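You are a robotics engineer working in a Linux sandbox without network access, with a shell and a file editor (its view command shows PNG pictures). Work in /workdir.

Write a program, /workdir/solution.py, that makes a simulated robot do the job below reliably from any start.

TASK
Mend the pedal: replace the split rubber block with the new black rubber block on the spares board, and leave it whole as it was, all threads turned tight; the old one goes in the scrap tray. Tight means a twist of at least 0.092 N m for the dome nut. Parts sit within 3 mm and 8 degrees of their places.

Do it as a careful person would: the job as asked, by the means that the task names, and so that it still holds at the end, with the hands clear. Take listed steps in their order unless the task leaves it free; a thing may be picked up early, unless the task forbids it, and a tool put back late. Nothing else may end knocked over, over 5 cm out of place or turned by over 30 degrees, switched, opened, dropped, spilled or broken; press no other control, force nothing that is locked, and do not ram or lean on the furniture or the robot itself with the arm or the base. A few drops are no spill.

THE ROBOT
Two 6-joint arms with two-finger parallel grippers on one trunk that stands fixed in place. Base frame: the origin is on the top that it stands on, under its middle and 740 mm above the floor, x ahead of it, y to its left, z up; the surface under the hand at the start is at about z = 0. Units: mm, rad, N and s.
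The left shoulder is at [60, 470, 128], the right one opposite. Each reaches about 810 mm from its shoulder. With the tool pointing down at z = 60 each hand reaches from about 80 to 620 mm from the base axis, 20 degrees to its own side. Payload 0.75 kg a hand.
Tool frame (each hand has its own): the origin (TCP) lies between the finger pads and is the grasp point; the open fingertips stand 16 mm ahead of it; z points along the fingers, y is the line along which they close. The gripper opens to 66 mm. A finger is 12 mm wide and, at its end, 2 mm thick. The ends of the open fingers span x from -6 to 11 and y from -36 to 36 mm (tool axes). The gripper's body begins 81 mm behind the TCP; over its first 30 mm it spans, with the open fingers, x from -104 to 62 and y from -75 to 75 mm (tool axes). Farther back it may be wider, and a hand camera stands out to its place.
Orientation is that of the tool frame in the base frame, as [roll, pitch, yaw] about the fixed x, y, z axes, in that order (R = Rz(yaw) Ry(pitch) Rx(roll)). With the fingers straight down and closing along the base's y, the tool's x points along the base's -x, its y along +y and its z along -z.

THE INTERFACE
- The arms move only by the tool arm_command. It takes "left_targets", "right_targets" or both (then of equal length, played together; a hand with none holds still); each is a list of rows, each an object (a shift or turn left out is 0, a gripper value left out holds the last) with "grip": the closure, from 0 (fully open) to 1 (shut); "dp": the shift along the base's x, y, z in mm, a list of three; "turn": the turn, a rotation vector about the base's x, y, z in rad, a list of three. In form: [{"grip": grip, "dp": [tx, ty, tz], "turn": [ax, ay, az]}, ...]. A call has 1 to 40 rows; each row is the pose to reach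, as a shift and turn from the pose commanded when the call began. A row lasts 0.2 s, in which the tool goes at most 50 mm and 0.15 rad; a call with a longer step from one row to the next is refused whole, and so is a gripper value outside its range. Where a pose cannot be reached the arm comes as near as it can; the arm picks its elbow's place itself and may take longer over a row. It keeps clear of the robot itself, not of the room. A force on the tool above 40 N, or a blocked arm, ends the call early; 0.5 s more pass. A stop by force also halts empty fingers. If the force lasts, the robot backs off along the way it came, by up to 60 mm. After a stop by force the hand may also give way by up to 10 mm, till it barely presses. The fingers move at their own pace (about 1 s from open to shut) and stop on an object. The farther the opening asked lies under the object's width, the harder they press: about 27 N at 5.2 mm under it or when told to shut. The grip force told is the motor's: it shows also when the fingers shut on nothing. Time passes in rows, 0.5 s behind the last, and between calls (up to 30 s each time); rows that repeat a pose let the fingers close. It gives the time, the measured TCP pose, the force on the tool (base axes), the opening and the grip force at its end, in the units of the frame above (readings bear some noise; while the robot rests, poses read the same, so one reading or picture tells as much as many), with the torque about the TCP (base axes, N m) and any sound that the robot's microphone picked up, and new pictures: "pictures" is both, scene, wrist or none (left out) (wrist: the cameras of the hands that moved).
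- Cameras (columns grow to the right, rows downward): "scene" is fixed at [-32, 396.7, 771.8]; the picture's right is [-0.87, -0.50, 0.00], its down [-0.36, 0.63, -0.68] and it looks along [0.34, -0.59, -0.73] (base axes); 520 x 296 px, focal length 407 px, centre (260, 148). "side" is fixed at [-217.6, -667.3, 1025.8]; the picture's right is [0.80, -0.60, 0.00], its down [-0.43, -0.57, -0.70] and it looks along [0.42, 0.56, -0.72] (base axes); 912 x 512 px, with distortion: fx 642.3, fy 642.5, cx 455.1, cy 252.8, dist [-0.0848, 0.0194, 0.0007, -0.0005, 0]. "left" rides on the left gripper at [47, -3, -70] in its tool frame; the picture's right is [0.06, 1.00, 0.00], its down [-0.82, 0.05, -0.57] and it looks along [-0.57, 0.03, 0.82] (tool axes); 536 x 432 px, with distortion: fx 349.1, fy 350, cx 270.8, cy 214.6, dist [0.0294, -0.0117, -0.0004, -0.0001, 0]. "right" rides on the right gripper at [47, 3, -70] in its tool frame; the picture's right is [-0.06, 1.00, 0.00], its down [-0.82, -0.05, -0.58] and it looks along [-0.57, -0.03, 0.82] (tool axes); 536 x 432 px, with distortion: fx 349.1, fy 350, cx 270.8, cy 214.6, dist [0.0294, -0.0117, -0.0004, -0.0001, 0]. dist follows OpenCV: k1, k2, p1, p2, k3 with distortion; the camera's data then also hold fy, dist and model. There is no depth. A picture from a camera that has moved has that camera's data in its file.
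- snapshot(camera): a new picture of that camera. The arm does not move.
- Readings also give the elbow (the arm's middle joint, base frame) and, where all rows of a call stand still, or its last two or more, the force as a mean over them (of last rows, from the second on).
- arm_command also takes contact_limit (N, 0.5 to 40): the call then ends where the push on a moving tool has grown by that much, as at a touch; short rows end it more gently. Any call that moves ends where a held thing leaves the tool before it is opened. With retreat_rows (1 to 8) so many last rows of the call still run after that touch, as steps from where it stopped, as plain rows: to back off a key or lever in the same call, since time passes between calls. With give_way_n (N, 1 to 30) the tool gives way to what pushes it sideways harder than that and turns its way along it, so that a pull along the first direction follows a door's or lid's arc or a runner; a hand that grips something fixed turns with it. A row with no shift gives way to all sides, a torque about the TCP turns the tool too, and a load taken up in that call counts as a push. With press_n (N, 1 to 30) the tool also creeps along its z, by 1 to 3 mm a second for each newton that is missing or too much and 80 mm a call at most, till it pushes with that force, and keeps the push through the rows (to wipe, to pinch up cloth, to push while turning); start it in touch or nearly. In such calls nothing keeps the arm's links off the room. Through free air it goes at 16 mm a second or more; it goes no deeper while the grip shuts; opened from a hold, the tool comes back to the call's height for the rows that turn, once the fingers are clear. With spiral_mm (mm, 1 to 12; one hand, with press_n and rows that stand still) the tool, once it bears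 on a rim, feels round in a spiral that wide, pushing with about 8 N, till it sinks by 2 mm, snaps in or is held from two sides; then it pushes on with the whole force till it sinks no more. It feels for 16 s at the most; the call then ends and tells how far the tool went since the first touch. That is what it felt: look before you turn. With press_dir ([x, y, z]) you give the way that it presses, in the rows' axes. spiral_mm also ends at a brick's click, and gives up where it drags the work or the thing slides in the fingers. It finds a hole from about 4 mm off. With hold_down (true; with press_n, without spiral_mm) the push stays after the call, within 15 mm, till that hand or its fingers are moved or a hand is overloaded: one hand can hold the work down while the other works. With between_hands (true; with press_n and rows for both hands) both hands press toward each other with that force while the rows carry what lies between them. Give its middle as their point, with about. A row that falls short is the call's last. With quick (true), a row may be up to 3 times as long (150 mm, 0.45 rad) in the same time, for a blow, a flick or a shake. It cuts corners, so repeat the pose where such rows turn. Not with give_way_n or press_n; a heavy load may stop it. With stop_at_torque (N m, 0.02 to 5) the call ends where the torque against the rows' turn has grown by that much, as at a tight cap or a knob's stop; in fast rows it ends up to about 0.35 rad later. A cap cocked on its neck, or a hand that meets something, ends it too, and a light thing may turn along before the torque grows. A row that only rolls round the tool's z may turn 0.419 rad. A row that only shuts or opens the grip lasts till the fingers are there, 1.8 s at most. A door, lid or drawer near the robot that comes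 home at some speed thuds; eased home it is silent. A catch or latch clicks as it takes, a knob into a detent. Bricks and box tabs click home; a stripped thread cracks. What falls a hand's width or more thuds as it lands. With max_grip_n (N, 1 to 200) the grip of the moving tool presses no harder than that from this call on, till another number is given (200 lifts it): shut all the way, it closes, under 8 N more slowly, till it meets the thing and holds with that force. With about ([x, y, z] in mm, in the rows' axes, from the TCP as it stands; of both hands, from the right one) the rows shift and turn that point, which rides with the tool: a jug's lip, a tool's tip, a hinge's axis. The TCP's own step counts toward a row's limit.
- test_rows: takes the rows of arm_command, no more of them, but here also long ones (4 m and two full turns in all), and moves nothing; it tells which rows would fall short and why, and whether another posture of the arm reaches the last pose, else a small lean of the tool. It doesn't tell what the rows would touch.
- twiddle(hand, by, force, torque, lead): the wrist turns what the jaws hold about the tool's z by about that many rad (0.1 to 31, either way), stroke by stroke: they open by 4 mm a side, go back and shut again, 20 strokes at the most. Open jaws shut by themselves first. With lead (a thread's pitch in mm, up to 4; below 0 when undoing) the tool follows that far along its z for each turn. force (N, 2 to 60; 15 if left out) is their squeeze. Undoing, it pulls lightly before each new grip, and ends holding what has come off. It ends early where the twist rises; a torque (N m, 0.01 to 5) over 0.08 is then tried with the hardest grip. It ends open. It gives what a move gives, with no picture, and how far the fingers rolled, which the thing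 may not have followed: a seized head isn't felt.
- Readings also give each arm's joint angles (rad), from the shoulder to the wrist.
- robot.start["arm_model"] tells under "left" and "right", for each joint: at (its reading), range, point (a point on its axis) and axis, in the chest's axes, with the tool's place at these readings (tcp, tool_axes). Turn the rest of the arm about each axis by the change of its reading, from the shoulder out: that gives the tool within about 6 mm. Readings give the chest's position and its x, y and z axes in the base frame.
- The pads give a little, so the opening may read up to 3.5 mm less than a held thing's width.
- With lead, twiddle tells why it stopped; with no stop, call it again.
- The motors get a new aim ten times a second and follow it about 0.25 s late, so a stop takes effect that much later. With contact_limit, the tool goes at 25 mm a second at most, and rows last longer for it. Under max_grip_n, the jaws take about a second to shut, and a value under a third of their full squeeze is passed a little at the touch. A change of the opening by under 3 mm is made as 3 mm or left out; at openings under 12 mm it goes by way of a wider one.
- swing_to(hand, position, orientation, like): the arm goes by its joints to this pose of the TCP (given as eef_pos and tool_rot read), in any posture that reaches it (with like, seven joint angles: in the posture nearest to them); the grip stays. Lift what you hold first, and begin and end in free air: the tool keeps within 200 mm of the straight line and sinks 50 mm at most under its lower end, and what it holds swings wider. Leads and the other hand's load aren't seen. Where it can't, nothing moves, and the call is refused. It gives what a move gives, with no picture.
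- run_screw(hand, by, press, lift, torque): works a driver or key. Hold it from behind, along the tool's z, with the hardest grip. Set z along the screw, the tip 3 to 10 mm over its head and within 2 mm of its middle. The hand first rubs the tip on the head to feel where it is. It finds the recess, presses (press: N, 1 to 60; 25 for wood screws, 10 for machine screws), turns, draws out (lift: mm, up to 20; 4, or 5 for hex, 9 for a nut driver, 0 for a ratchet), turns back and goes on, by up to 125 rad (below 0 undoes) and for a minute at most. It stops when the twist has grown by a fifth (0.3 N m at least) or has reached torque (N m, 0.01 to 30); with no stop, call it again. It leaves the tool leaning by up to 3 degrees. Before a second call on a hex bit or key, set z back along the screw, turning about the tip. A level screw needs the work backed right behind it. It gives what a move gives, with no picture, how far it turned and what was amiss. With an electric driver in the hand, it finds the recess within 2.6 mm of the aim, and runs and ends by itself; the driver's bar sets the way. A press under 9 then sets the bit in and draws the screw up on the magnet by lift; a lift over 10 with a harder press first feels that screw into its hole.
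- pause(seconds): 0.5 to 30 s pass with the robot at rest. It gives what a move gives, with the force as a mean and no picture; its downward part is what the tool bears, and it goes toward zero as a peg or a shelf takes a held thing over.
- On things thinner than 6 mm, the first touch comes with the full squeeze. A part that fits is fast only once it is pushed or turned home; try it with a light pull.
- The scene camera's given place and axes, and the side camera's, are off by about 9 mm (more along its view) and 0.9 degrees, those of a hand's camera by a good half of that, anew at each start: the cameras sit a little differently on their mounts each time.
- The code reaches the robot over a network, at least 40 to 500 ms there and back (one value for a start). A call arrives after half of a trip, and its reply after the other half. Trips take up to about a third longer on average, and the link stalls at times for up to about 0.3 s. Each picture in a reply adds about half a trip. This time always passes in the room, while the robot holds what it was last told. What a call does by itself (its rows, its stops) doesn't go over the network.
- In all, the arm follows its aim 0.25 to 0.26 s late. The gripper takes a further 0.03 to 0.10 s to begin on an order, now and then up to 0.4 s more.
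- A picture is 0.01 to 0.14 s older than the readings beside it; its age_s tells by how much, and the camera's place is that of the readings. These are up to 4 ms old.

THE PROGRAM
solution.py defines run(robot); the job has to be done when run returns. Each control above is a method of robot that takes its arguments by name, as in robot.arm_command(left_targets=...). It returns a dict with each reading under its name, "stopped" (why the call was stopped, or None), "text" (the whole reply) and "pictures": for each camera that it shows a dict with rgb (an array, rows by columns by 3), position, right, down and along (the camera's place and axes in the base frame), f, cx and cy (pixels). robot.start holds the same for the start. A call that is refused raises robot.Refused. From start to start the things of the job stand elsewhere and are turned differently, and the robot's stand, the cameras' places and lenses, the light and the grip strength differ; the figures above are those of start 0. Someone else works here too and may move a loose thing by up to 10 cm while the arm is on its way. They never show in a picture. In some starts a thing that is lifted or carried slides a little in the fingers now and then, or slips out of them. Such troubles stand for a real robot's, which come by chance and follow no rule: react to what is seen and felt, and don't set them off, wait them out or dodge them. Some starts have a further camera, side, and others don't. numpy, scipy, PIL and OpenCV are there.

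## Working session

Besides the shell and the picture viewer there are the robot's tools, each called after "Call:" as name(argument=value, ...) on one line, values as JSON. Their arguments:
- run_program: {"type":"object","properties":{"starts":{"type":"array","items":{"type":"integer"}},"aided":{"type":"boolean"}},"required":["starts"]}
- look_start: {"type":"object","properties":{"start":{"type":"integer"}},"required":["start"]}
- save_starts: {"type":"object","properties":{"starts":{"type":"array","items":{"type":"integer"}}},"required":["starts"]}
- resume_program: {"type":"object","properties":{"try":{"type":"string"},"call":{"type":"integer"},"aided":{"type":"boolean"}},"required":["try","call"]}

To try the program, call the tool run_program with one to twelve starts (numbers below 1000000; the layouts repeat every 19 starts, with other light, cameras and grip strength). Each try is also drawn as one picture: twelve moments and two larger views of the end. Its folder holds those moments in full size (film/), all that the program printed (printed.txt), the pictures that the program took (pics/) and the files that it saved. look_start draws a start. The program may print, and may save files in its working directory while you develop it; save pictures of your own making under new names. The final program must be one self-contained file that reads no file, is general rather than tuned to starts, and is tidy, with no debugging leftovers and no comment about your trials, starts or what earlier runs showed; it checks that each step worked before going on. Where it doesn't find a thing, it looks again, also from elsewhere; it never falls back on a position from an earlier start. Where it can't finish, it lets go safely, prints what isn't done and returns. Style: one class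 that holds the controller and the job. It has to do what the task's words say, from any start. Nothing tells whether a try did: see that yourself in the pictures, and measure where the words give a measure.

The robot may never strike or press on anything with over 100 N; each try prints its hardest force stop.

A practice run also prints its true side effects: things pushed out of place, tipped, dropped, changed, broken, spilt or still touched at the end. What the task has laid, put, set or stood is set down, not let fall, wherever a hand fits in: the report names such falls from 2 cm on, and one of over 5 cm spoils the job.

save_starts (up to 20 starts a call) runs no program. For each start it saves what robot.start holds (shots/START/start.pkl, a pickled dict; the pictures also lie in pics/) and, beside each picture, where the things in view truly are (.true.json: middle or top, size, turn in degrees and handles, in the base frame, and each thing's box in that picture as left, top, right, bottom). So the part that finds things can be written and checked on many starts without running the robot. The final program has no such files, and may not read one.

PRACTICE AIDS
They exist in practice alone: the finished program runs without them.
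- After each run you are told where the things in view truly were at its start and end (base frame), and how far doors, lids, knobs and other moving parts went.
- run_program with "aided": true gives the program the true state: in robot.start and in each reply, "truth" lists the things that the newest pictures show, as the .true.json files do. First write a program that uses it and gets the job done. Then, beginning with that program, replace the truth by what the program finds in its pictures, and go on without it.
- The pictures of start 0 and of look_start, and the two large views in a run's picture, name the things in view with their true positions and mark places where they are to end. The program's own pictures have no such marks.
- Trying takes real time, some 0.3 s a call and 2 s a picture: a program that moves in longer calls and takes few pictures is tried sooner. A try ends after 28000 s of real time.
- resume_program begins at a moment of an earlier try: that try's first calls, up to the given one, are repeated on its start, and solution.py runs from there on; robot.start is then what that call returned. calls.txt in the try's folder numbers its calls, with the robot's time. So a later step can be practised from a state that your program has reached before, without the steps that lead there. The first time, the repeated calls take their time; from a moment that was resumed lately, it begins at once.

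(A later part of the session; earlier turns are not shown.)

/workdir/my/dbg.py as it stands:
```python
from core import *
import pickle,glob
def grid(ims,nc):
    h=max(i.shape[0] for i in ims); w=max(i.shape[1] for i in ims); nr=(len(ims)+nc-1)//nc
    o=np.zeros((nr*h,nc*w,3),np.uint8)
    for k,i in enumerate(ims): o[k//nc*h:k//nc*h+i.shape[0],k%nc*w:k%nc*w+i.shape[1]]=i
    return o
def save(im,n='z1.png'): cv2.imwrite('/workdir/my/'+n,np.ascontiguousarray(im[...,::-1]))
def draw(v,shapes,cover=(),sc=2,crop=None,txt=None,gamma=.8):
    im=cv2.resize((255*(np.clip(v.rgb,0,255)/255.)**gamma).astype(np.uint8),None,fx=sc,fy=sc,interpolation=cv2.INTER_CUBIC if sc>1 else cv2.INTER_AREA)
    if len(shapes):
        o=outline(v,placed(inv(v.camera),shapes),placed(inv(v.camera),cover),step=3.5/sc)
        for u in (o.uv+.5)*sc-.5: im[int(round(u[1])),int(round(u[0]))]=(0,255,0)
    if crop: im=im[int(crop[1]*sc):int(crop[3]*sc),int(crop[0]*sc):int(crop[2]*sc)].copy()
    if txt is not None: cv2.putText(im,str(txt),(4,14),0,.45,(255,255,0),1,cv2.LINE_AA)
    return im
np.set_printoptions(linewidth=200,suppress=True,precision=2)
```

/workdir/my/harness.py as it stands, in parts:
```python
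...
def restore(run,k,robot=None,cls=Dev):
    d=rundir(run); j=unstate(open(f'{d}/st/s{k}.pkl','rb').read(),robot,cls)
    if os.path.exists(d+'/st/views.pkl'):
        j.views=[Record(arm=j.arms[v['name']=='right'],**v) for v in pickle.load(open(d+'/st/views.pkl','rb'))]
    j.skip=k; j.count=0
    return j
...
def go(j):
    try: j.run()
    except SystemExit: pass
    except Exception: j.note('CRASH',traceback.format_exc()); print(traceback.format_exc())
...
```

```bash
cd /workdir/my; sed -n 420,760p job.py
```

```text
        if np.median(paler) < 0:
            self.pedal = self.pedal @ spun(Z, PI)
        self.kept.shape = BLOCK

    def support(self, point, thing):
        """The height of the top that a thing at this point stands on."""
        for below, height in ((self.holder, 35), (self.tray, 4), (self.board, 12)):
            if below.on and below is not thing and thing is not self.tray:
                if (placed(self.where(below), below.shape)[0].planes @ np.r_[point[:2], 3, 1] < 0).all():
                    return height
        return 0

    def screens(self, thing):
        """What may hide a loose thing, or be taken for it."""
        return self.scene(thing, self.board) + placed(self.pedal, FRAME)

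    def fit_thing(self, view, thing, pose):
        """A thing's pose near a given one, with a score that is 0 if it doesn't look like being there."""
        level, hand = frame(pose[:3, 3]), self.fingers_in(view) + self.load_in(view)
        if thing.on == 'pedal':
            spread, reaches, cover = (1, 1, 4, .02, .02, .15), (8, 4, 3), self.scene(thing)
        else:
            spread, reaches = (8, 8, 1, .005, .005, .15), (20, 12, 6, 3, 3)
            cover = [s for s in self.screens(thing) if s.tone != 'red']
        found = fit(view, placed(inv(level) @ pose, thing.shape), level, spread, hand + cover, reaches)
        pose = found.pose @ inv(level) @ pose
        fill = filled(view, placed(pose, thing.shape), hand)
        self.note('fit', thing.name, round(found.score, 2), int(found.length), round(fill, 2), gap(found.pose, level) * (1, 1, 1, 57, 57, 57), pose[2, 2].round(1))
        return Record(pose=pose, score=found.score * (found.length > 18 and fill > (.1 if thing.on == 'pedal' else .35)))

    def track(self, view, thing, poses=None, least=.25):
        """Follows a thing in a picture from near by, or from the best of some poses; tells whether it is there."""
        fits = [self.fit_thing(view, thing, pose) for pose in ([self.where(thing)] if poses is None else poses)]
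        found = max(fits, key=lambda f: f.score, default=Record(score=0))
        if found.score < least:
            return False
        if thing.on != 'pedal':
            thing.pose = found.pose
        elif thing.shape is NUT:
            thing.pose = flat(*thing.pose[:3, 3], yaw_of(inv(self.pedal) @ found.pose))
        else:
            thing.pose = inv(self.pedal) @ found.pose
        return True

    def examine(self, view, nut):
        """Makes out in a close picture how a loose nut stands or lies, and tells whether it is there."""
        middle = carry(nut.pose, Z * 7)
        foot = flat(*middle[:2], self.support(middle, nut))
        return self.track(view, nut, [foot @ spun(Z, yaw) @ rest for rest, period in zip(nut.rests, (HEX, 2 * PI))
                                      for yaw in np.arange(0, period - .01, PI / 9)], .3)

    def see(self, view, thing):
        if thing.on == 'pedal':
            self.see_pedal(view)
        elif not self.track(view, thing):
            raise RuntimeError(f'the {thing.name} is not where it was')

    def look_at(self, point, distance, which=0):
        """A picture of a point from one of the handiest viewpoints, if need be from farther off."""
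        arms = sorted(self.arms, key=lambda arm: (arm.load is not None, norm(point - arm.shoulder)))
        for farther, arm in itertools.product((1, 1.5, 2.2), arms):
            choice = sorted(self.viewpoints(arm, point, np.array([1, 1.22]) * distance * farther, 20),
                            key=lambda q: 8 * forward(arm.shoulder, q)[2, 2] + .3 * abs(q[5]))
            if choice:
                self.use(arm)
                self.travel(arm, choice[which % len(choice)], None if arm.load else 66)
                return self.look(arm)
        raise RuntimeError('no hand gets a view')

    def find_pedal(self):
        for which in range(3):
            if which == 2:
                self.locate_pedal(self.survey())
            found = self.fit_pedal(self.look_at(carry(self.pedal, Z * 80), 265, 5 * which))
            if found:
                self.pedal, self.holder.sure = flat(*found.pose[:2, 3], 0, yaw_of(found.pose)), True
                return
        raise RuntimeError('the pedal is not to be seen')

    def inspect(self, thing, point):
        """Looks closely for a thing round a point of the table, and tells whether it is there."""
        view = self.look_at(point, 195, self.tries)
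        before, last = (thing.on, thing.pose), self.where(thing)
        poses = [last] if thing.on == 'table' else []
        for m in match(view, thing.shape, thing.rests, self.fingers_in(view) + self.load_in(view) + self.screens(thing)):
            ray = view.camera[:3, 3] - m.pose[:3, 3]
            raised = [(height, frame(ray / ray[2] * height) @ m.pose) for height in (35, 12, 4, 0)]
            poses.append(facing(next((T for height, T in raised if self.support(T[:3, 3], thing) == height), m.pose), last))
            self.note('match', round(m.overlap, 2), round(m.share, 2), poses[-1][:3, 3], m.pose[2, 2].round(1))
        thing.on, poses = 'table', [pose for pose in poses if norm(pose[:2, 3] - point[:2]) < 130]
        if thing.shape is NUT:
            found = self.track(view, thing, poses, .15) and self.examine(
                self.look_at(thing.pose[:3, 3], 135, self.tries), thing)
        else:
            found = self.track(view, thing, poses, .44 - .02 * self.tries)
        if not found:
            thing.on, thing.pose = before
        return found

    def guesses(self, thing):
        """Points round which a thing may be: where it was last, then where new pictures suggest."""
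        def was_taken(point):
            return not self.free[cell_of(point)] and not self.support(point, thing)

        if thing.on:
            spot = self.where(thing)[:3, 3]
            yield np.r_[spot[:2], self.support(spot, thing) + thing.rests[0][2, 3]]
        for fresh in (False, True)[bool(thing.on):]:
            views = self.survey() if fresh else self.views
            points = [pose[:3, 3] for pose in self.candidates(views, thing.shape, thing.rests, self.screens(thing))]
            yield from (sorted(points, key=was_taken) if thing.on else points)[:3]

    def find(self, thing):
        """Makes sure where the pedal is, and a thing: on its rod or anywhere on the table."""
        if not self.holder.sure:
            self.find_pedal()
        if not thing.sure and thing.on == 'pedal':
            view = self.look_at(self.where(thing)[:3, 3], 150, self.tries)
            self.see_pedal(view, thing)
            thing.sure = self.track(view, thing)
        thing.sure = thing.sure or any(self.inspect(thing, point) for point in self.guesses(thing))
        if not thing.sure:
            raise RuntimeError(f'the {thing.name} is not to be seen')

    # ------------------------------------------------------------ holding things

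    def take(self, arm, thing):
        """Notes that a thing is now square between the fingers."""
        T = inv(self.tool(arm)) @ self.where(thing)
        face = T[:3, np.argmax(np.abs(T[1, :3]))]
        R = turn(np.cross(face * np.sign(face[1]), Y))
        thing.pose, thing.on, arm.load = frame(T[:3, 3] * (1, 0, 1), R @ T[:3, :3]), 'arm', thing

    def leave(self, arm):
        """Notes that the held thing is now on its rod, if it is over it, or else on the table."""
        thing, T = arm.load, self.where(arm.load)
        thing.pose, thing.on, arm.load = T, 'table', None
        T = inv(self.pedal) @ T
        if norm(gap(T, thing.seat)[:2]) < 6:
            thing.pose, thing.on = flat(*thing.seat[:3, 3], yaw_of(T)), 'pedal'

    def holds(self, arm, thing):
        return -3.6 < self.width(arm) - thing.hold.across < (6 if thing.on == 'table' or arm.load else 2.5)

    def see_load(self, view):
        """Measures how the held thing lies between the fingers."""
        thing, pinch = view.arm.load, flat(z=TIP - 4)
        if not self.holds(view.arm, thing):
            raise RuntimeError(f'the {thing.name} has slipped out')
        there, inside = view.camera @ inv(view.arm.mount) @ pinch, inv(pinch) @ thing.pose
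        spread = (2, .3, 2, .005, .02 if thing.shape is NUT else .06, .01)
        found = fit(view, placed(inside, thing.shape), there, spread, self.fingers_in(view), (12, 6, 3, 3))
        self.note('load', round(found.score, 2), int(found.length), untwist(inv(there) @ found.pose) * (1, 1, 1, 57, 57, 57))
        thing.pose = pinch @ inv(there) @ found.pose @ inside

    def strain(self, arm, thing, pose, lift, on_rod):
        """How awkward it is for an arm to hold a thing at a pose and to rise from it; infinite if it cannot."""
        give = .12 if thing.shape is NUT else .01 if on_rod else .05
        postures = [self.posture(arm, flat(z=z) @ pose, give) for z in (0, lift)]
        if any(q is None for q in postures):
            return np.inf
        blind = on_rod * 10 * max(0, .72 + (pose @ arm.mount)[2, 2])
        return blind + 5 * (1 + pose[2, 2]) + sum(.002 * q[5] ** 2 + max(0, .9 - q[2]) ** 2 for q in postures)

    def clear(self, pose, thing, margin=9.):
        """Whether the open hand has room round a thing at that pose."""
        scene, tips = self.scene(thing), placed(pose, fingers(thing.hold.opening))
        return (apart(tips, TABLE) > 0 and apart(placed(pose, HAND_BODY), scene + TABLE) > margin
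                and apart(tips, scene) > 1.5)

    def best_goal(self, arm, thing, held, place, bound=np.inf):
        """The strain and the pose of the easiest of a place's goals for a thing held like that; or None."""
        base = self.where(place.base) if place.base else flat()
        tools = base @ np.array(place.goals) @ inv(held)
        least = place.costs + 5 * (1 + tools[:, 2, 2])
        best = bound, None
        for k in np.argsort(least):
            if least[k] < best[0] - .02 and -tools[k, 2, 2] > np.cos(place.steepest + .1):
                strain = place.costs[k] + self.strain(arm, thing, tools[k], place.entry + 12, place.entry > 0)
                if strain < best[0] and self.clear(tools[k], thing, 9 if place.base else 18):
                    best = strain, place.goals[k]
        return None if best[1] is None else best

    def lift_for(self, thing):
        return ROD_TOP + 12 - thing.pose[2, 3] - thing.hold.foot if thing.on == 'pedal' else 25

    def grasps(self, thing, there, askew=PI):
        """Ways to grasp a thing at a pose, the easiest first: strain, arm, twin, and the tool's pose on that.

        askew: the largest angle between the fingers and the thing's own downward direction.
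        """
        hold, ways, choices = thing.hold, [], []
        if abs(there[2, 2]) > .7:
            ways = [(0, twin, side @ pointing_down(Z * hold.pinch, 0, lean)) for twin in hold.twins
                    for side in hold.sides for lean in (0, .2, -.2, .4, -.4, .6, -.6, .75, -.75)]
        else:
            skews = np.arange(12) * PI / 6 if thing.shape is NUT else (0, PI)
            for twin, skew, lean in itertools.product(hold.twins[:1 if thing.shape is NUT else 2], skews,
                                                      (0, .3, -.3, .52, -.52, .62, -.62, .7, -.7)):
                T = there @ twin
                tool = pointing_down(carry(T, Z * hold.pinch), np.arctan2(T[1, 2], T[0, 2]) + skew, lean)
                ways.append((2 * abs(np.sin(skew)), twin, inv(T) @ tool @ flat(x=-3.5)))
        for (cost, twin, grasp), arm, depth in itertools.product(ways, self.arms, (hold.depth, hold.depth / 3)):
            grasp = grasp @ flat(z=depth - TIP)
            tool = there @ twin @ grasp
            if tool[2, 2] < -.7 and -grasp[2, 2] >= np.cos(askew):
                strain = self.strain(arm, thing, tool, self.lift_for(thing), thing.on == 'pedal')
                choices.append((cost + strain + 1 - depth / hold.depth, arm, twin, grasp))
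        return sorted((choice for choice in choices if choice[0] < np.inf), key=lambda choice: choice[0])

    def can_stand_up(self, thing, there):
        """Whether a thing that lies at a pose could be grasped so that the hand can stand it on its foot."""
        return any(self.clear(there @ twin @ grasp, thing, 12) for _, _, twin, grasp in self.grasps(thing, there, .96))

    def best_grasp(self, thing, place):
        """The arm, the twin of the thing and the tool's pose on it that best take it to a place; or None."""
        there = self.where(thing)
        best, goals = (np.inf, None), {}
        for strain, arm, twin, grasp in self.grasps(thing, there):
            if strain < best[0] - .05 and self.clear(there @ twin @ grasp, thing):
                key = arm.name, (grasp.round(3) + 0.).tobytes()
                goals[key] = goal = goals[key] if key in goals else self.best_goal(arm, thing, inv(grasp), place, best[0] - strain)
                if goal and strain + goal[0] < best[0]:
                    best = strain + goal[0], (arm, twin, grasp)
        return best[1]

    def use(self, arm):
        """Gets the other arm out of the way."""
        for other in self.arms:
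            if other is not arm and norm(self.joints(other) - self.home(other)) > .2:
                self.travel(other, self.home(other))

    def come_to(self, arm, thing, target):
        """Brings the open fingers round a thing, looking on the way. target() is the tool's pose there."""
        self.use(arm)
        self.travel(arm, self.reach(arm, target() @ flat(z=-50)), thing.hold.opening)
        for back in (50, 25):
            self.go(arm, target() @ flat(z=-back), near=2, tries=2)
            self.see(self.look(arm), thing)
        self.go(arm, target(), step=8)

    def close_on(self, arm, thing):
        self.grip(arm, 0)
        if not self.holds(arm, thing):
            thing.sure = False
            raise RuntimeError(f'the fingers missed the {thing.name}')

    def rise(self, arm, by, step=6., until=None):
        self.follow(arm, self.line(arm, self.joints(arm), flat(z=by) @ self.tool(arm), step), until=until)

    def pick(self, arm, thing, grasp):
        self.come_to(arm, thing, lambda: self.where(thing) @ grasp)
        self.see(self.look(arm), thing)
        self.close_on(arm, thing)
        lift = self.lift_for(thing)
        self.take(arm, thing)
        self.rise(arm, lift)

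    def hover(self, arm, place, goal):
        """Brings the held thing just over its goal, looking on the way. Gives the goal in the base frame."""
        def there():
            return self.where(place.base) @ goal if place.base else goal

        def tool(height):
            return flat(z=place.entry + height) @ there() @ inv(arm.load.pose)

        self.use(arm)
        if norm(gap(self.tool(arm), tool(22))[:3]) > 15:
            self.travel(arm, self.reach(arm, tool(22)))
        for height, near in ((22, 2), (5, .7), (5, .7), (5, .7)):
            self.go(arm, tool(height), near=near, step=8)
            view = self.look(arm)
            self.see_load(view)
            if place.base:
                self.see(view, place.base)
            off = gap(self.tool(arm), tool(5))
            self.note('hover', off * (1, 1, 1, 57, 57, 57))
            if norm(off[:2]) < (.8 if place.entry else 4) and height == 5:
                break
        return there()

    def lower(self, arm, pose, step=2.):
        """Lowers the held thing toward a pose, and tells by how much it stays above."""
        self.follow(arm, self.line(arm, self.joints(arm), pose @ inv(arm.load.pose), step))
        off = gap(self.where(arm.load), pose)
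        self.note('lower', off * (1, 1, 1, 57, 57, 57), self.reading[arm.name + '_wrist_force'])
        return off[2]

    def thread(self, arm, place, goal):
        """Gets the held thing onto the end of its rod, feeling round for the hole if it stays on the rim."""
        for _ in range(4):
            there = self.hover(arm, place, goal)
            target = flat(z=place.entry - 7) @ there
            if self.lower(arm, target) > 4.8:
                self.follow(arm, [self.joints(arm)] * 2, until='', press_n=4, spiral_mm=3, press_dir=[0, 0, -1])
                self.note('felt', gap(self.where(arm.load), target) * (1, 1, 1, 57, 57, 57))
            off = gap(self.where(arm.load), target)
            if off[2] < 5.3 and norm(off[:2]) < 4.5:
                return there
            self.rise(arm, 28 - off[2])
        raise RuntimeError(f'the {arm.load.name} does not go onto its rod')

    def withdraw(self, arm):
        self.follow(arm, self.line(arm, self.joints(arm), self.tool(arm) @ flat(z=-35), 8))

    def put(self, arm, place, goal):
        thing = arm.load
        goal = (self.thread if place.entry else self.hover)(arm, place, goal)
        if gap(self.where(thing), goal)[2] > 12:
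            self.lower(arm, flat(z=4) @ goal, 5)
        if not 0 < place.entry <= 7 and self.lower(arm, flat(z=-3) @ goal) > 8:
            self.free[norm(CELLS - goal[:3, 3] * (1, 1, 0), axis=2) < 40] = 0
            raise RuntimeError(f'something is in the {thing.name}\'s way')
        self.leave(arm)
        self.grip(arm, thing.hold.opening)
        self.withdraw(arm)
        view, thing.sure = self.look(arm), False
        if thing.on == 'pedal':
            self.see_pedal(view, thing)
        thing.sure = (self.examine if thing.shape is NUT and thing.on == 'table' else self.track)(view, thing)
        if not thing.sure:
            raise RuntimeError(f'the {thing.name} is not where it was put')

    def bring(self, thing, place):
        """Takes a thing to a place, by way of the table if one grasp won't do."""
        for _ in range(4):
            self.find(thing)
            if place.base:
                self.find(place.base)
            if thing.on != 'arm':
                choice = self.best_grasp(thing, place) or self.best_grasp(thing, self.free_place(thing, place))
                if choice is None:
                    break
                arm, twin, grasp = choice
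                thing.pose = thing.pose @ twin
                self.note('grasp', thing.name, arm.name, rotvec((grasp @ spun(Y, PI))[:3, :3]), grasp[:3, 3])
                self.pick(arm, thing, grasp)
            arm = self.holder_of(thing)
            goal = self.best_goal(arm, thing, thing.pose, place)
            if goal:
                return self.put(arm, place, goal[1])
```

```bash
cd /workdir/my; sed -n 760,1040p job.py; cat harness.py; cat l.sh; cat ed.py
```

```text
                return self.put(arm, place, goal[1])
            self.note('relay')
            self.set_down(arm, place)
        raise RuntimeError(f'there is no way to take the {thing.name} to its place')

    def set_down(self, arm, onward=None):
        place = self.free_place(arm.load, onward)
        goal = self.best_goal(arm, arm.load, arm.load.pose, place)
        if goal is None:
            raise RuntimeError(f'there is no room for the {arm.load.name}')
        self.put(arm, place, goal[1])

    # ------------------------------------------------------------ places

    def tray_place(self):
        """A place has goals, relative to its base, with their costs. A rod ends `entry` above the goal."""
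        spots = [(x, y) for x in (-30, 0, 30) for y in (-15, 0, 15)]
        yaws = np.arange(8) * PI / 4
        return Record(base=self.tray, goals=[flat(x, y, 4 + 33, yaw) for x, y in spots for yaw in yaws],
                      costs=np.repeat(norm(spots, axis=1) / 300, len(yaws)), entry=0., steepest=1.)

    def free_place(self, thing, onward=None):
        """Spots of bare table, the better the roomier and the nearer to the pedal.

        onward: the place where the thing goes next; the arm nearest to it has to reach the spot.
        """
        def distance(points):
            return np.min([(points @ s.planes[:, :3].T + s.planes[:, 3]).max(-1) for s in self.scene(thing)], axis=0)

        ways = [(0, thing.rests[0])]
        if thing.shape is NUT:
            ways += [(1, flat(z=2) @ spun(X, tilt)) for tilt in (.35, -.35)]
        if abs(self.where(thing)[2, 2]) < .7:
            ways.append((5, thing.rests[-1]))
        poses = np.array([flat(*spot, k * PI / 4) for spot in CELLS[::5, ::5][self.free[::5, ::5] > 20]
                          for k in range(8)]).reshape(-1, 4, 4)
        spots, corners = poses[:, :3, 3], thing.shape[0].points[::2]
        spans = {arm.name: norm((spots - arm.shoulder)[:, :2], axis=1) for arm in self.arms}
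        awkward = norm(spots - self.pedal[:3, 3], axis=1) / 500 - np.minimum(distance(spots + Z * 115), 115) / 150
        if onward and onward.base:
            arm = self.nearer_arm(self.where(onward.base) @ onward.goals[0])
            awkward += np.maximum(spans[arm.name] - 530, 0) / 60
        goals, costs = [], []
        for cost, way in ways:
            under = carry(way, np.vstack([corners, corners / 2, 0 * Z])) * (1, 1, 0) + Z / 2
            under = under @ poses[:, :3, :3].transpose(0, 2, 1) + spots[:, None]
            room = np.minimum(distance(under) - 12, self.free[cell_of(under)]).min(1)
            cost = cost + awkward - np.minimum(room, 45) / 100
            order = np.argsort(cost)
            best = sorted({k for span in spans.values() for k in order[((room > 12) & (span < 560))[order]][:160]})
            if way[2, 2] < .5:
                best = [k for k in best[::3] if self.can_stand_up(thing, poses[k] @ way)]
            goals += list(poses[best] @ way)
            costs += list(cost[best])
        if not goals:
            raise RuntimeError(f'there is no room for the {thing.name}')
        return Record(base=None, goals=goals, costs=np.array(costs) - min(costs), entry=0., steepest=1.)

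    def rod_place(self, thing):
        goals = [thing.seat @ twin for twin in thing.hold.twins if twin[2, 2] > 0]
        return Record(base=self.holder, goals=goals, costs=np.zeros(len(goals)),
                      entry=ROD_TOP - thing.seat[2, 3] - thing.hold.foot, steepest=.4 if thing.shape is NUT else .7)

    def nearer_arm(self, pose):
        return min(self.arms, key=lambda arm: norm(pose[:3, 3] - arm.shoulder))

    # ------------------------------------------------------------ the nuts

    def wrench(self, arm, nut, roll):
        """The tool's pose on a nut that is on its rod, with the last joint at roll."""
        hold = nut.hold
        q = self.reach(arm, pointing_down(carry(self.where(nut), Z * (hold.pinch - hold.depth + TIP))))
        T = forward(arm.shoulder, np.r_[q[:5], roll])
        return frame(carry(self.where(nut), Z * hold.pinch), T[:3, :3]) @ flat(z=hold.depth - TIP)

    def free_roll(self, arm, nut):
        """The widest range of the last joint in which the hand turns freely on a nut."""
        rolls, scene = np.linspace(-2.85, 2.85, 39), self.scene(nut)
        free = [apart(placed(self.wrench(arm, nut, roll), HAND_BODY), scene) > 14 for roll in rolls]
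        runs = [[roll for roll, _ in run] for clear, run in itertools.groupby(zip(rolls, free), lambda pair: pair[1])
                if clear]
        run = max(runs, key=len, default=[])
        if len(run) < 10:
            raise RuntimeError(f'there is no room to turn the {nut.name}')
        return run[0], run[-1]

    def on_flats(self, arm, nut, limits):
        """The angle of the last joint, just inside the first limit, at which the fingers face the nut's flats."""
        turned = yaw_of(inv(self.wrench(arm, nut, limits[0])) @ self.where(nut))
        way = np.sign(limits[1] - limits[0])
        return limits[0] + way * (way * turned % HEX)

    def come_to_nut(self, nut, way):
        """Gives the arm whose open fingers are now round the nut, and its limits for turning that way."""
        self.find(nut)
        arm = self.nearer_arm(self.where(nut))
        limits = self.free_roll(arm, nut)[::way]
        self.come_to(arm, nut, lambda: self.wrench(arm, nut, self.on_flats(arm, nut, limits)))
        return arm, limits

    def grip_nut(self, arm, nut, limits):
        """Takes a new grip on a nut, at the first limit of the last joint."""
        if self.width(arm) < nut.hold.opening - 4:
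            self.grip(arm, nut.hold.opening)
        roll = self.on_flats(arm, nut, limits)
        self.follow(arm, self.roll(self.joints(arm), roll))
        if norm(gap(self.wrench(arm, nut, roll), self.tool(arm))[:3]) > 1.5:
            self.go(arm, self.wrench(arm, nut, roll), near=1.5, tries=3)
        self.close_on(arm, nut)

    def turn_nut(self, arm, nut, to, step=.4, **options):
        """Turns the gripped nut till the last joint is at an angle, and tells whether it got there."""
        q = self.joints(arm)
        through = self.follow(arm, self.roll(q, to, step), **options)
        angle = q[5] - self.joints(arm)[5]
        height = np.clip(nut.pose[2, 3] + angle / (2 * PI) * PITCH, NUT_SEAT, NUT_FREE)
        nut.pose = flat(*nut.seat[:2, 3], height, yaw_of(nut.pose) + angle)
        return through

    def undo(self, nut):
        """Unscrews a nut, and ends holding it over its rod."""
        arm, limits = self.come_to_nut(nut, -1)
        turns = (NUT_FREE - nut.pose[2, 3]) / PITCH + .35
        while turns > -4:
            self.grip_nut(arm, nut, limits)
            turns -= (self.joints(arm)[5] - limits[1]) / (2 * PI)
            self.turn_nut(arm, nut, limits[1])
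            self.note('undo', nut.pose[2, 3], self.reading[arm.name + '_wrist_force'], self.width(arm))
            if turns < 0:
                before = self.tool(arm)
                self.rise(arm, 28, 4, until='left the tool')
                self.note('pull', gap(self.tool(arm), before), self.reading[arm.name + '_wrist_force'], self.width(arm))
                if self.tool(arm)[2, 3] - before[2, 3] > 15 and self.holds(arm, nut):
                    nut.pose = inv(self.pedal) @ self.tool(arm) @ inv(before) @ self.where(nut)
                    return self.take(arm, nut)
                if self.holds(arm, nut):
                    self.follow(arm, self.line(arm, self.joints(arm), before, 4))
        raise RuntimeError(f'the {nut.name} does not come off')

    def pull_on(self, arm, nut, limits):
        """Turns a nut on a little with a new grip, and gives the twist that this took."""
        roll = min(self.joints(arm)[5] - .7, limits[1] - HEX - .3)
        self.grip_nut(arm, nut, (max(roll, limits[0]), limits[1]))
        twists = []
        for _ in range(3):
            self.turn_nut(arm, nut, self.joints(arm)[5] + .07, .05)
            twists.append(self.reading[arm.name + '_wrist_torque'][2])
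        self.note('twist', twists, self.width(arm))
        if np.mean(twists) > TIGHT:
            nut.pose = nut.pose @ spun(Z, .14)
        return np.mean(twists)

    def do_up(self, nut):
        """Screws a nut down till it is tight, and gives the twist; None if it jams or finds no thread."""
        arm, limits = self.come_to_nut(nut, 1)
        snug, twists, turns = nut.pose[2, 3] < NUT_SEAT + 1.5, [0, 0], 0
        while min(twists[-2:]) < TIGHT and turns < 11 and len(twists) < 16:
            if snug:
                twists.append(self.pull_on(arm, nut, limits))
                snug = twists[-1] > TIGHT / 2
            else:
                self.grip_nut(arm, nut, limits)
                turns += (limits[1] - self.joints(arm)[5]) / (2 * PI)
                snug = not self.turn_nut(arm, nut, limits[1], .4 if nut.pose[2, 3] > NUT_SEAT + 2 else .2,
                                         until='torque', stop_at_torque=.11)
                self.note('do up', nut.pose[2, 3], snug, self.reading[arm.name + '_wrist_torque'][2], self.width(arm))
        self.grip(arm, nut.hold.opening)
        self.withdraw(arm)
        return twists[-1] if nut.pose[2, 3] < NUT_SEAT + 1.2 and min(twists[-2:]) >= TIGHT else None

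    # ------------------------------------------------------------ the steps

    def take_off(self, thing):
        """Takes a nut or the plate off the pedal, and sets it down on the table."""
        self.find(thing)
        if thing.on == 'pedal' and thing.shape is NUT:
            self.undo(thing)
        if thing.on == 'arm':
            self.set_down(self.holder_of(thing), self.rod_place(thing))
        elif thing.on == 'pedal':
            self.bring(thing, self.free_place(thing, self.rod_place(thing)))

    def scrap(self, thing):
        for _ in range(2):
            self.find(thing)
            self.find(self.tray)
            if thing.on == 'table' and self.support(thing.pose[:3, 3], thing) == 4:
                return
            self.bring(thing, self.tray_place())
        raise RuntimeError(f'the {thing.name} does not stay in the tray')

    def put_on(self, thing):
        """Sets a block or the plate on its rods, and checks that it sits there."""
        for _ in range(3):
            self.find(thing)
            if thing.on == 'pedal':
                offs = [gap(thing.pose, goal) for goal in self.rod_place(thing).goals]
                if any(norm(off[:3]) < 3 and norm(off[3:]) < .12 for off in offs):
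                    thing.pose = flat(*thing.seat[:3, 3], yaw_of(thing.pose))
                    return
            self.bring(thing, self.rod_place(thing))
        raise RuntimeError(f'the {thing.name} does not sit right')

    def fasten(self, nut):
        self.find(nut)
        if nut.on != 'pedal':
            self.bring(nut, self.rod_place(nut))
            nut.pose = flat(*nut.seat[:3, 3], yaw_of(nut.pose))
        twist = self.do_up(nut)
        if twist is None:
            self.undo(nut)
            raise RuntimeError(f'the {nut.name} did not run down its thread')
        print(f'The {nut.name} is tight at about {twist:.2f} N m.')

    def recover(self):
        """After a mishap: notes what has been lost, lifts the hands clear and doubts what it knew."""
        self.reading = self.robot.pause(seconds=.5)
        for arm in self.arms:
            if arm.load and not self.holds(arm, arm.load):
                arm.load.sure = False
                self.leave(arm)
            if not arm.load:
                self.grip(arm, max(22, self.width(arm) + 6) if self.width(arm) < 55 else 66)
            if self.tool(arm)[2, 3] < 225:
                self.rise(arm, 235 - self.tool(arm)[2, 3], 8)
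            self.reset(arm, self.motors(arm)[0])
        self.holder.sure = False
        for thing in self.things:
            thing.sure &= thing.on != 'table'

    def attempt(self, step, *things):
        """Runs a step till it works, and tells whether it did."""
        for self.tries in range(7):
            try:
                if self.tries:
                    self.recover()
                step(*things)
                return True
            except (RuntimeError, self.robot.Refused) as trouble:
                self.note('TROUBLE', trouble)
                print(f'Trouble: {trouble}.')
        return False

    def let_go(self, arm):
        """Lowers the held thing where the hand is till it touches something, and opens."""
        bottom = min(s.points[:, 2].min() for s in placed(self.tool(arm), self.hand(arm)))
        path = self.line(arm, self.joints(arm), flat(z=-bottom) @ self.tool(arm), 5)
        self.follow(arm, path, until='', contact_limit=15)
        opening = arm.load.hold.opening
        self.leave(arm)
        self.grip(arm, opening)
        self.withdraw(arm)

    def clear_off(self):
        """Sets down what is still held, and takes both hands away from the work."""
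        for arm in self.arms:
            if arm.load:
                (self.set_down if self.tries < 3 else self.let_go)(arm)
        for arm in self.arms:
            if norm(self.joints(arm) - self.home(arm)) > .2:
                self.travel(arm, self.home(arm))

    def run(self):
        first, second = self.nuts
        steps = [('find the pedal', self.get_ready),
                 ('find the scrap tray', self.find, self.tray),
                 ('find the new block', self.find, self.new),
                 ('take off the first nut', self.take_off, first),
                 ('take off the second nut', self.take_off, second),
                 ('take off the end plate', self.take_off, self.plate),
                 ('put the split block in the tray', self.scrap, self.old),
                 ('fit the new block', self.put_on, self.new),
                 ('fit the end plate', self.put_on, self.plate),
                 ('fasten the second nut', self.fasten, second),
                 ('fasten the first nut', self.fasten, first)]
        while steps and self.attempt(*steps[0][1:]):
            del steps[0]
        self.attempt(self.clear_off)
        print('Not done: ' + '; '.join(step[0] for step in steps) + '.' if steps else 'The pedal is mended.')
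import pickle,time,os,traceback,copy
from dbg import *
class Logged:
    """records calls"""
    def __init__(s,r): s.r=r; s.start=r.start; s.Refused=r.Refused; s.n=0; s.f=open('log.txt','w'); s.truth=None
    def __getattr__(s,name):
        def call(**k):
            s.n+=1
            try: o=getattr(s.r,name)(**k)
            except s.Refused as e:
                s.note(f'#{s.n} {name} REFUSED',e); raise
            if name=='snapshot': s.truth=o.get('truth')
            h=k.get('hand') or ('left' if 'left_targets' in k else 'right' if 'right_targets' in k else None)
            if h and h+'_width' in o:
                keep=[l for l in o['text'].split('\n') if not l.startswith(('left_','right_','chest','t:','left joints','right joints'))]
                ex={a:b for a,b in k.items() if not a.endswith('_targets') and name!='swing_to'}
                s.f.write(f"#{s.n} {name[:3]} {h[0]} r{len(k.get(h+'_targets',[]))} {ex or ''} t {o['t']} p {o[h+'_eef_pos']} F {o[h+'_wrist_force']} Tz {o[h+'_wrist_torque'][2]} w {o[h+'_width']} g {o[h+'_gripper_force']} q6 {o[h+'_joint angles'][6]} {'!! '+' / '.join(keep) if keep else ''}\n")
            else: s.f.write(f"#{s.n} {name} {k if name!='test_rows' else o['text']}\n")
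            s.f.flush(); return o
        return call
    def note(s,*a): print(*a,file=s.f); s.f.flush()
from job import *
NAMES={'holder':'pedal holder','end plate':'pedal end plate','first dome nut':'dome nut','second dome nut':'dome nut','split block':'split rubber block','new block':'black rubber block','sound block':'black rubber block','scrap tray':'scrap tray'}
MID={'holder':67,'end plate':5.2,'first dome nut':7.7,'second dome nut':7.7,'scrap tray':15}
class Dev(PedalJob):
    skip=0
    def note(s,*a): s.robot.note('   ',*a)
    def state(s):
        d={k:v for k,v in s.__dict__.items() if k not in('robot','views','pedal_fits','reading')}
        d['reading']={k:v for k,v in s.reading.items() if k!='pictures'}; d['calls']=s.robot.n
        fits=[a.finger_fits for a in s.arms]
        for a in s.arms: a.finger_fits=[]
        b=pickle.dumps(d)
        for a,f in zip(s.arms,fits): a.finger_fits=f
        return b
    def look(s,arm):
        v=super().look(arm)
        os.makedirs('st',exist_ok=True)
        pickle.dump((s.state(),arm.name,cv2.imencode('.webp',v.rgb,[cv2.IMWRITE_WEBP_QUALITY,101])[1],{k:x for k,x in v.__dict__.items() if k not in('rgb','arm')},s.robot.truth),open(f'st/v{s.robot.n}.pkl','wb'))
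        if s.robot.truth and s.free is not None and len(s.pedal_fits)!=1 and getattr(s,'step',0)>0:
            for t in s.things:
                c=[u for u in s.robot.truth if u['name']==NAMES.get(t.name) and 'centre' in u]
                if t.on and c:
                    p=carry(s.where(t),Z*MID.get(t.name,0)); u=min(c,key=lambda u:norm(p-u['centre'])); e=np.array(u['centre'])-p
                    key=(t.name,tuple(u['centre']))
                    if t.on=='arm' or (norm(e)>9 and (len(c)>1 or not u['name'].startswith(('dome','black'))) and key not in s.__dict__.setdefault('told',set())):
                        s.note('truth' if t.on=='arm' else 'OFF',t.name,t.on,u['centre'],'yaw',u['yaw'],'tilt',u.get('tilt'),'err',e.round(1)); s.__dict__.setdefault('told',set()).add(key)
        return v
    def attempt(s,step,*things):
        k=s.step=getattr(s,'count',0); 
        if k<s.skip: s.count=k+1; return True
        os.makedirs('st',exist_ok=True)
        open(f'st/s{k}.pkl','wb').write(s.state())
        if k==1: pickle.dump([{a:b for a,b in v.__dict__.items() if a!='arm'}|{'name':v.arm.name} for v in s.views],open('st/views.pkl','wb'))
        s.robot.note('STEP',k,step.__name__,[t.name for t in things],'after call',s.robot.n,'t',s.reading['t'])
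        s.count=k+1
        if k>=getattr(s,'stop',99): raise SystemExit
        return super().attempt(step,*things)
def rundir(run): return sorted(glob.glob(f'/workdir/runs/{run}*'))[0]
def unstate(b,robot=None,cls=Dev):
    j=cls.__new__(cls); j.__dict__.update(pickle.loads(b)); j.views=[]; j.pedal_fits=[]
    for t in j.things:
        if t.name.endswith('nut'): t.shape,t.hold,t.rests=NUT,NUT_HOLD,NUT_RESTS
        if t.name.endswith('plate'): t.shape,t.hold=PLATE,PLATE_HOLD
        if t.name.endswith('block'): t.hold,t.rests=BLOCK_HOLD,BLOCK_RESTS
    if robot is not None: j.robot=Logged(robot); j.robot.n=j.calls; j.reading={**j.reading,**robot.start}
    else: j.robot=Record(note=print,n=j.calls)
    return j
def restore(run,k,robot=None,cls=Dev):
    d=rundir(run); j=unstate(open(f'{d}/st/s{k}.pkl','rb').read(),robot,cls)
    if os.path.exists(d+'/st/views.pkl'):
        j.views=[Record(arm=j.arms[v['name']=='right'],**v) for v in pickle.load(open(d+'/st/views.pkl','rb'))]
    j.skip=k; j.count=0
    return j
def view(run,n):
    b,name,im,d,truth=pickle.load(open(f'{rundir(run)}/st/v{n}.pkl','rb')); j=unstate(b)
    v=Record(rgb=cv2.imdecode(im,1),arm=j.arms[name=='right'],truth=truth,**d); return j,v
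def go(j):
    try: j.run()
    except SystemExit: pass
    except Exception: j.note('CRASH',traceback.format_exc()); print(traceback.format_exc())
def restore_at(run,n,robot):
    b,name,im,d,truth=pickle.load(open(f'{rundir(run)}/st/v{n}.pkl','rb')); j=unstate(b,robot)
    d=rundir(run); j.views=[Record(arm=j.arms[v['name']=='right'],**v) for v in pickle.load(open(d+'/st/views.pkl','rb'))]
    j.skip=j.step; j.count=0
    return j,j.arms[name=='right']
#!/bin/bash
# l.sh run [width] : short log of a run (exact folder name if there is one)
ds=/workdir/runs/${1}; [ -d $ds ] || ds=$(ls -d /workdir/runs/${1}*)
for d in $ds; do echo $d
grep -v "^    go \|^    cal " $d/log.txt | grep "^[^#]\|!!\|REFUSED" | sed 's/  */ /g; s/\[ /[/g; s/ \]/]/g; s/; the commanded.*//; s/ p \[.*Tz/ Tz/' | cut -c1-${2:-160}; done
class F:
    def __init__(s,n): s.n=n; s.s=open(n).read()
    def rep(s,a,b):
        assert s.s.count(a)==1,(s.s.count(a),a)
        s.s=s.s.replace(a,b)
    def between(s,a,b,new):
        assert s.s.count(a)==1,(s.s.count(a),a)
        i=s.s.index(a); k=s.s.index(b,i); s.s=s.s[:i]+new+s.s[k:]
    def save(s): open(s.n,'w').write(s.s)
```

```bash
cd /workdir; cat > solution.py <<'E'
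import sys; sys.path.insert(0,'/workdir/my')
from harness import *
def run(robot):
    j=restore('023_start2',9,robot); j.nuts[1].sure=False; j.stop=10; go(j)
E
ls runs | tail -20; grep -n "STEP" runs/023_start2/log.txt
```

```text
021_start4
022_start1
022_start13
023_start11
023_start16
023_start2
023_start5
024_start2
025_start2
026_start2
027_start2
028_start27
028_start29
028_start30
028_start31
028_start36
028_start39
028_start41
028_start44
029_start31
1:STEP 0 get_ready [] after call 0 t 0.0
77:STEP 1 find ['scrap tray'] after call 56 t 151.8
82:STEP 2 find ['new block'] after call 58 t 158.5
88:STEP 3 take_off ['first dome nut'] after call 61 t 172.2
184:STEP 4 take_off ['second dome nut'] after call 121 t 296.6
447:STEP 5 take_off ['end plate'] after call 317 t 687.8
497:STEP 6 scrap ['split block'] after call 342 t 728.6
553:STEP 7 put_on ['new block'] after call 369 t 770.2
691:STEP 8 put_on ['end plate'] after call 434 t 886.5
783:STEP 9 fasten ['second dome nut'] after call 483 t 964.8
999:STEP 10 clear_off [] after call 689 t 1393.2
```

Call:
resume_program(try="023_start2", call=483, aided=true)

```text
start 2: the program ran to its end; ended at 1180 s after 98 calls; force stops 0; side effects: none; picture: runs/030_start2/film.png
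truly, at the start (base frame, mm): pedal holder middle [347.0, -36.0, 67.0], turned -113.0 degrees; black rubber block middle [360.0, -5.0, 88.0], turned -113.0 degrees; black rubber block middle [226.0, 148.0, 45.0], turned 156.0 degrees; pedal end plate middle [347.0, -36.0, 126.0], turned -113.0 degrees; dome nut middle [360.0, -5.0, 132.0], turned -113.0 degrees; dome nut middle [334.0, -67.0, 132.0], turned -113.0 degrees; split rubber block middle [334.0, -67.0, 88.0], turned -113.0 degrees; scrap tray top [257.0, -227.0, 4.0], turned -101.0 degrees; spares board middle [260.0, 159.0, 16.0], turned -95.0 degrees; scrap tray middle [257.0, -227.0, 15.0], turned -101.0 degrees; pedal leaflet middle [550.0, -23.0, 133.0], turned -90.0 degrees; folded orange t-shirt middle [360.0, 407.0, 31.0], turned -89.0 degrees; folded orange t-shirt middle [368.0, 412.0, 10.0], turned -91.0 degrees
truly, at the end (base frame, mm): pedal holder middle [346.0, -35.0, 67.0], turned -113.0 degrees; black rubber block middle [360.0, -4.0, 88.0], turned -114.0 degrees; black rubber block middle [333.0, -67.0, 88.0], turned 158.0 degrees; pedal end plate middle [347.0, -36.0, 127.0], turned -114.0 degrees; dome nut middle [435.0, -102.0, 6.0], turned -22.0 degrees; dome nut middle [184.0, -19.0, 8.0], turned -44.0 degrees; split rubber block middle [254.0, -227.0, 37.0], turned 169.0 degrees; scrap tray top [257.0, -227.0, 4.0], turned -101.0 degrees; scrap tray middle [257.0, -227.0, 15.0], turned -101.0 degrees; pedal leaflet middle [550.0, -23.0, 133.0], turned -90.0 degrees; folded orange t-shirt middle [360.0, 407.0, 31.0], turned -89.0 degrees; folded orange t-shirt middle [368.0, 412.0, 10.0], turned -91.0 degrees; spares board middle [260.0, 159.0, 16.0], turned -95.0 degrees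; orange t-shirt middle [634.0, -405.0, 35.0], its own corners (two of the hem, then the upper outer ends) [[553.0, -400.0, 2.0], [629.0, -382.0, 1.0], [650.0, -503.0, 1.0], [573.0, -332.0, 3.0]], the middle of its top edge [726.0, -457.0, 2.0], 17% lying open; folded blue shorts middle [367.0, -504.0, 8.0], turned -91.0 degrees; folded blue shorts middle [361.0, -510.0, 24.0], turned -89.0 degrees
Trouble: there is no way to take the second dome nut to its place.
Trouble: there is no way to take the second dome nut to its place.
Trouble: there is no way to take the second dome nut to its place.
Trouble: there is no way to take the second dome nut to its place.
Trouble: there is no way to take the second dome nut to its place.
Trouble: there is no way to take the second dome nut to its place.
Trouble: there is no way to take the second dome nut to its place.
```

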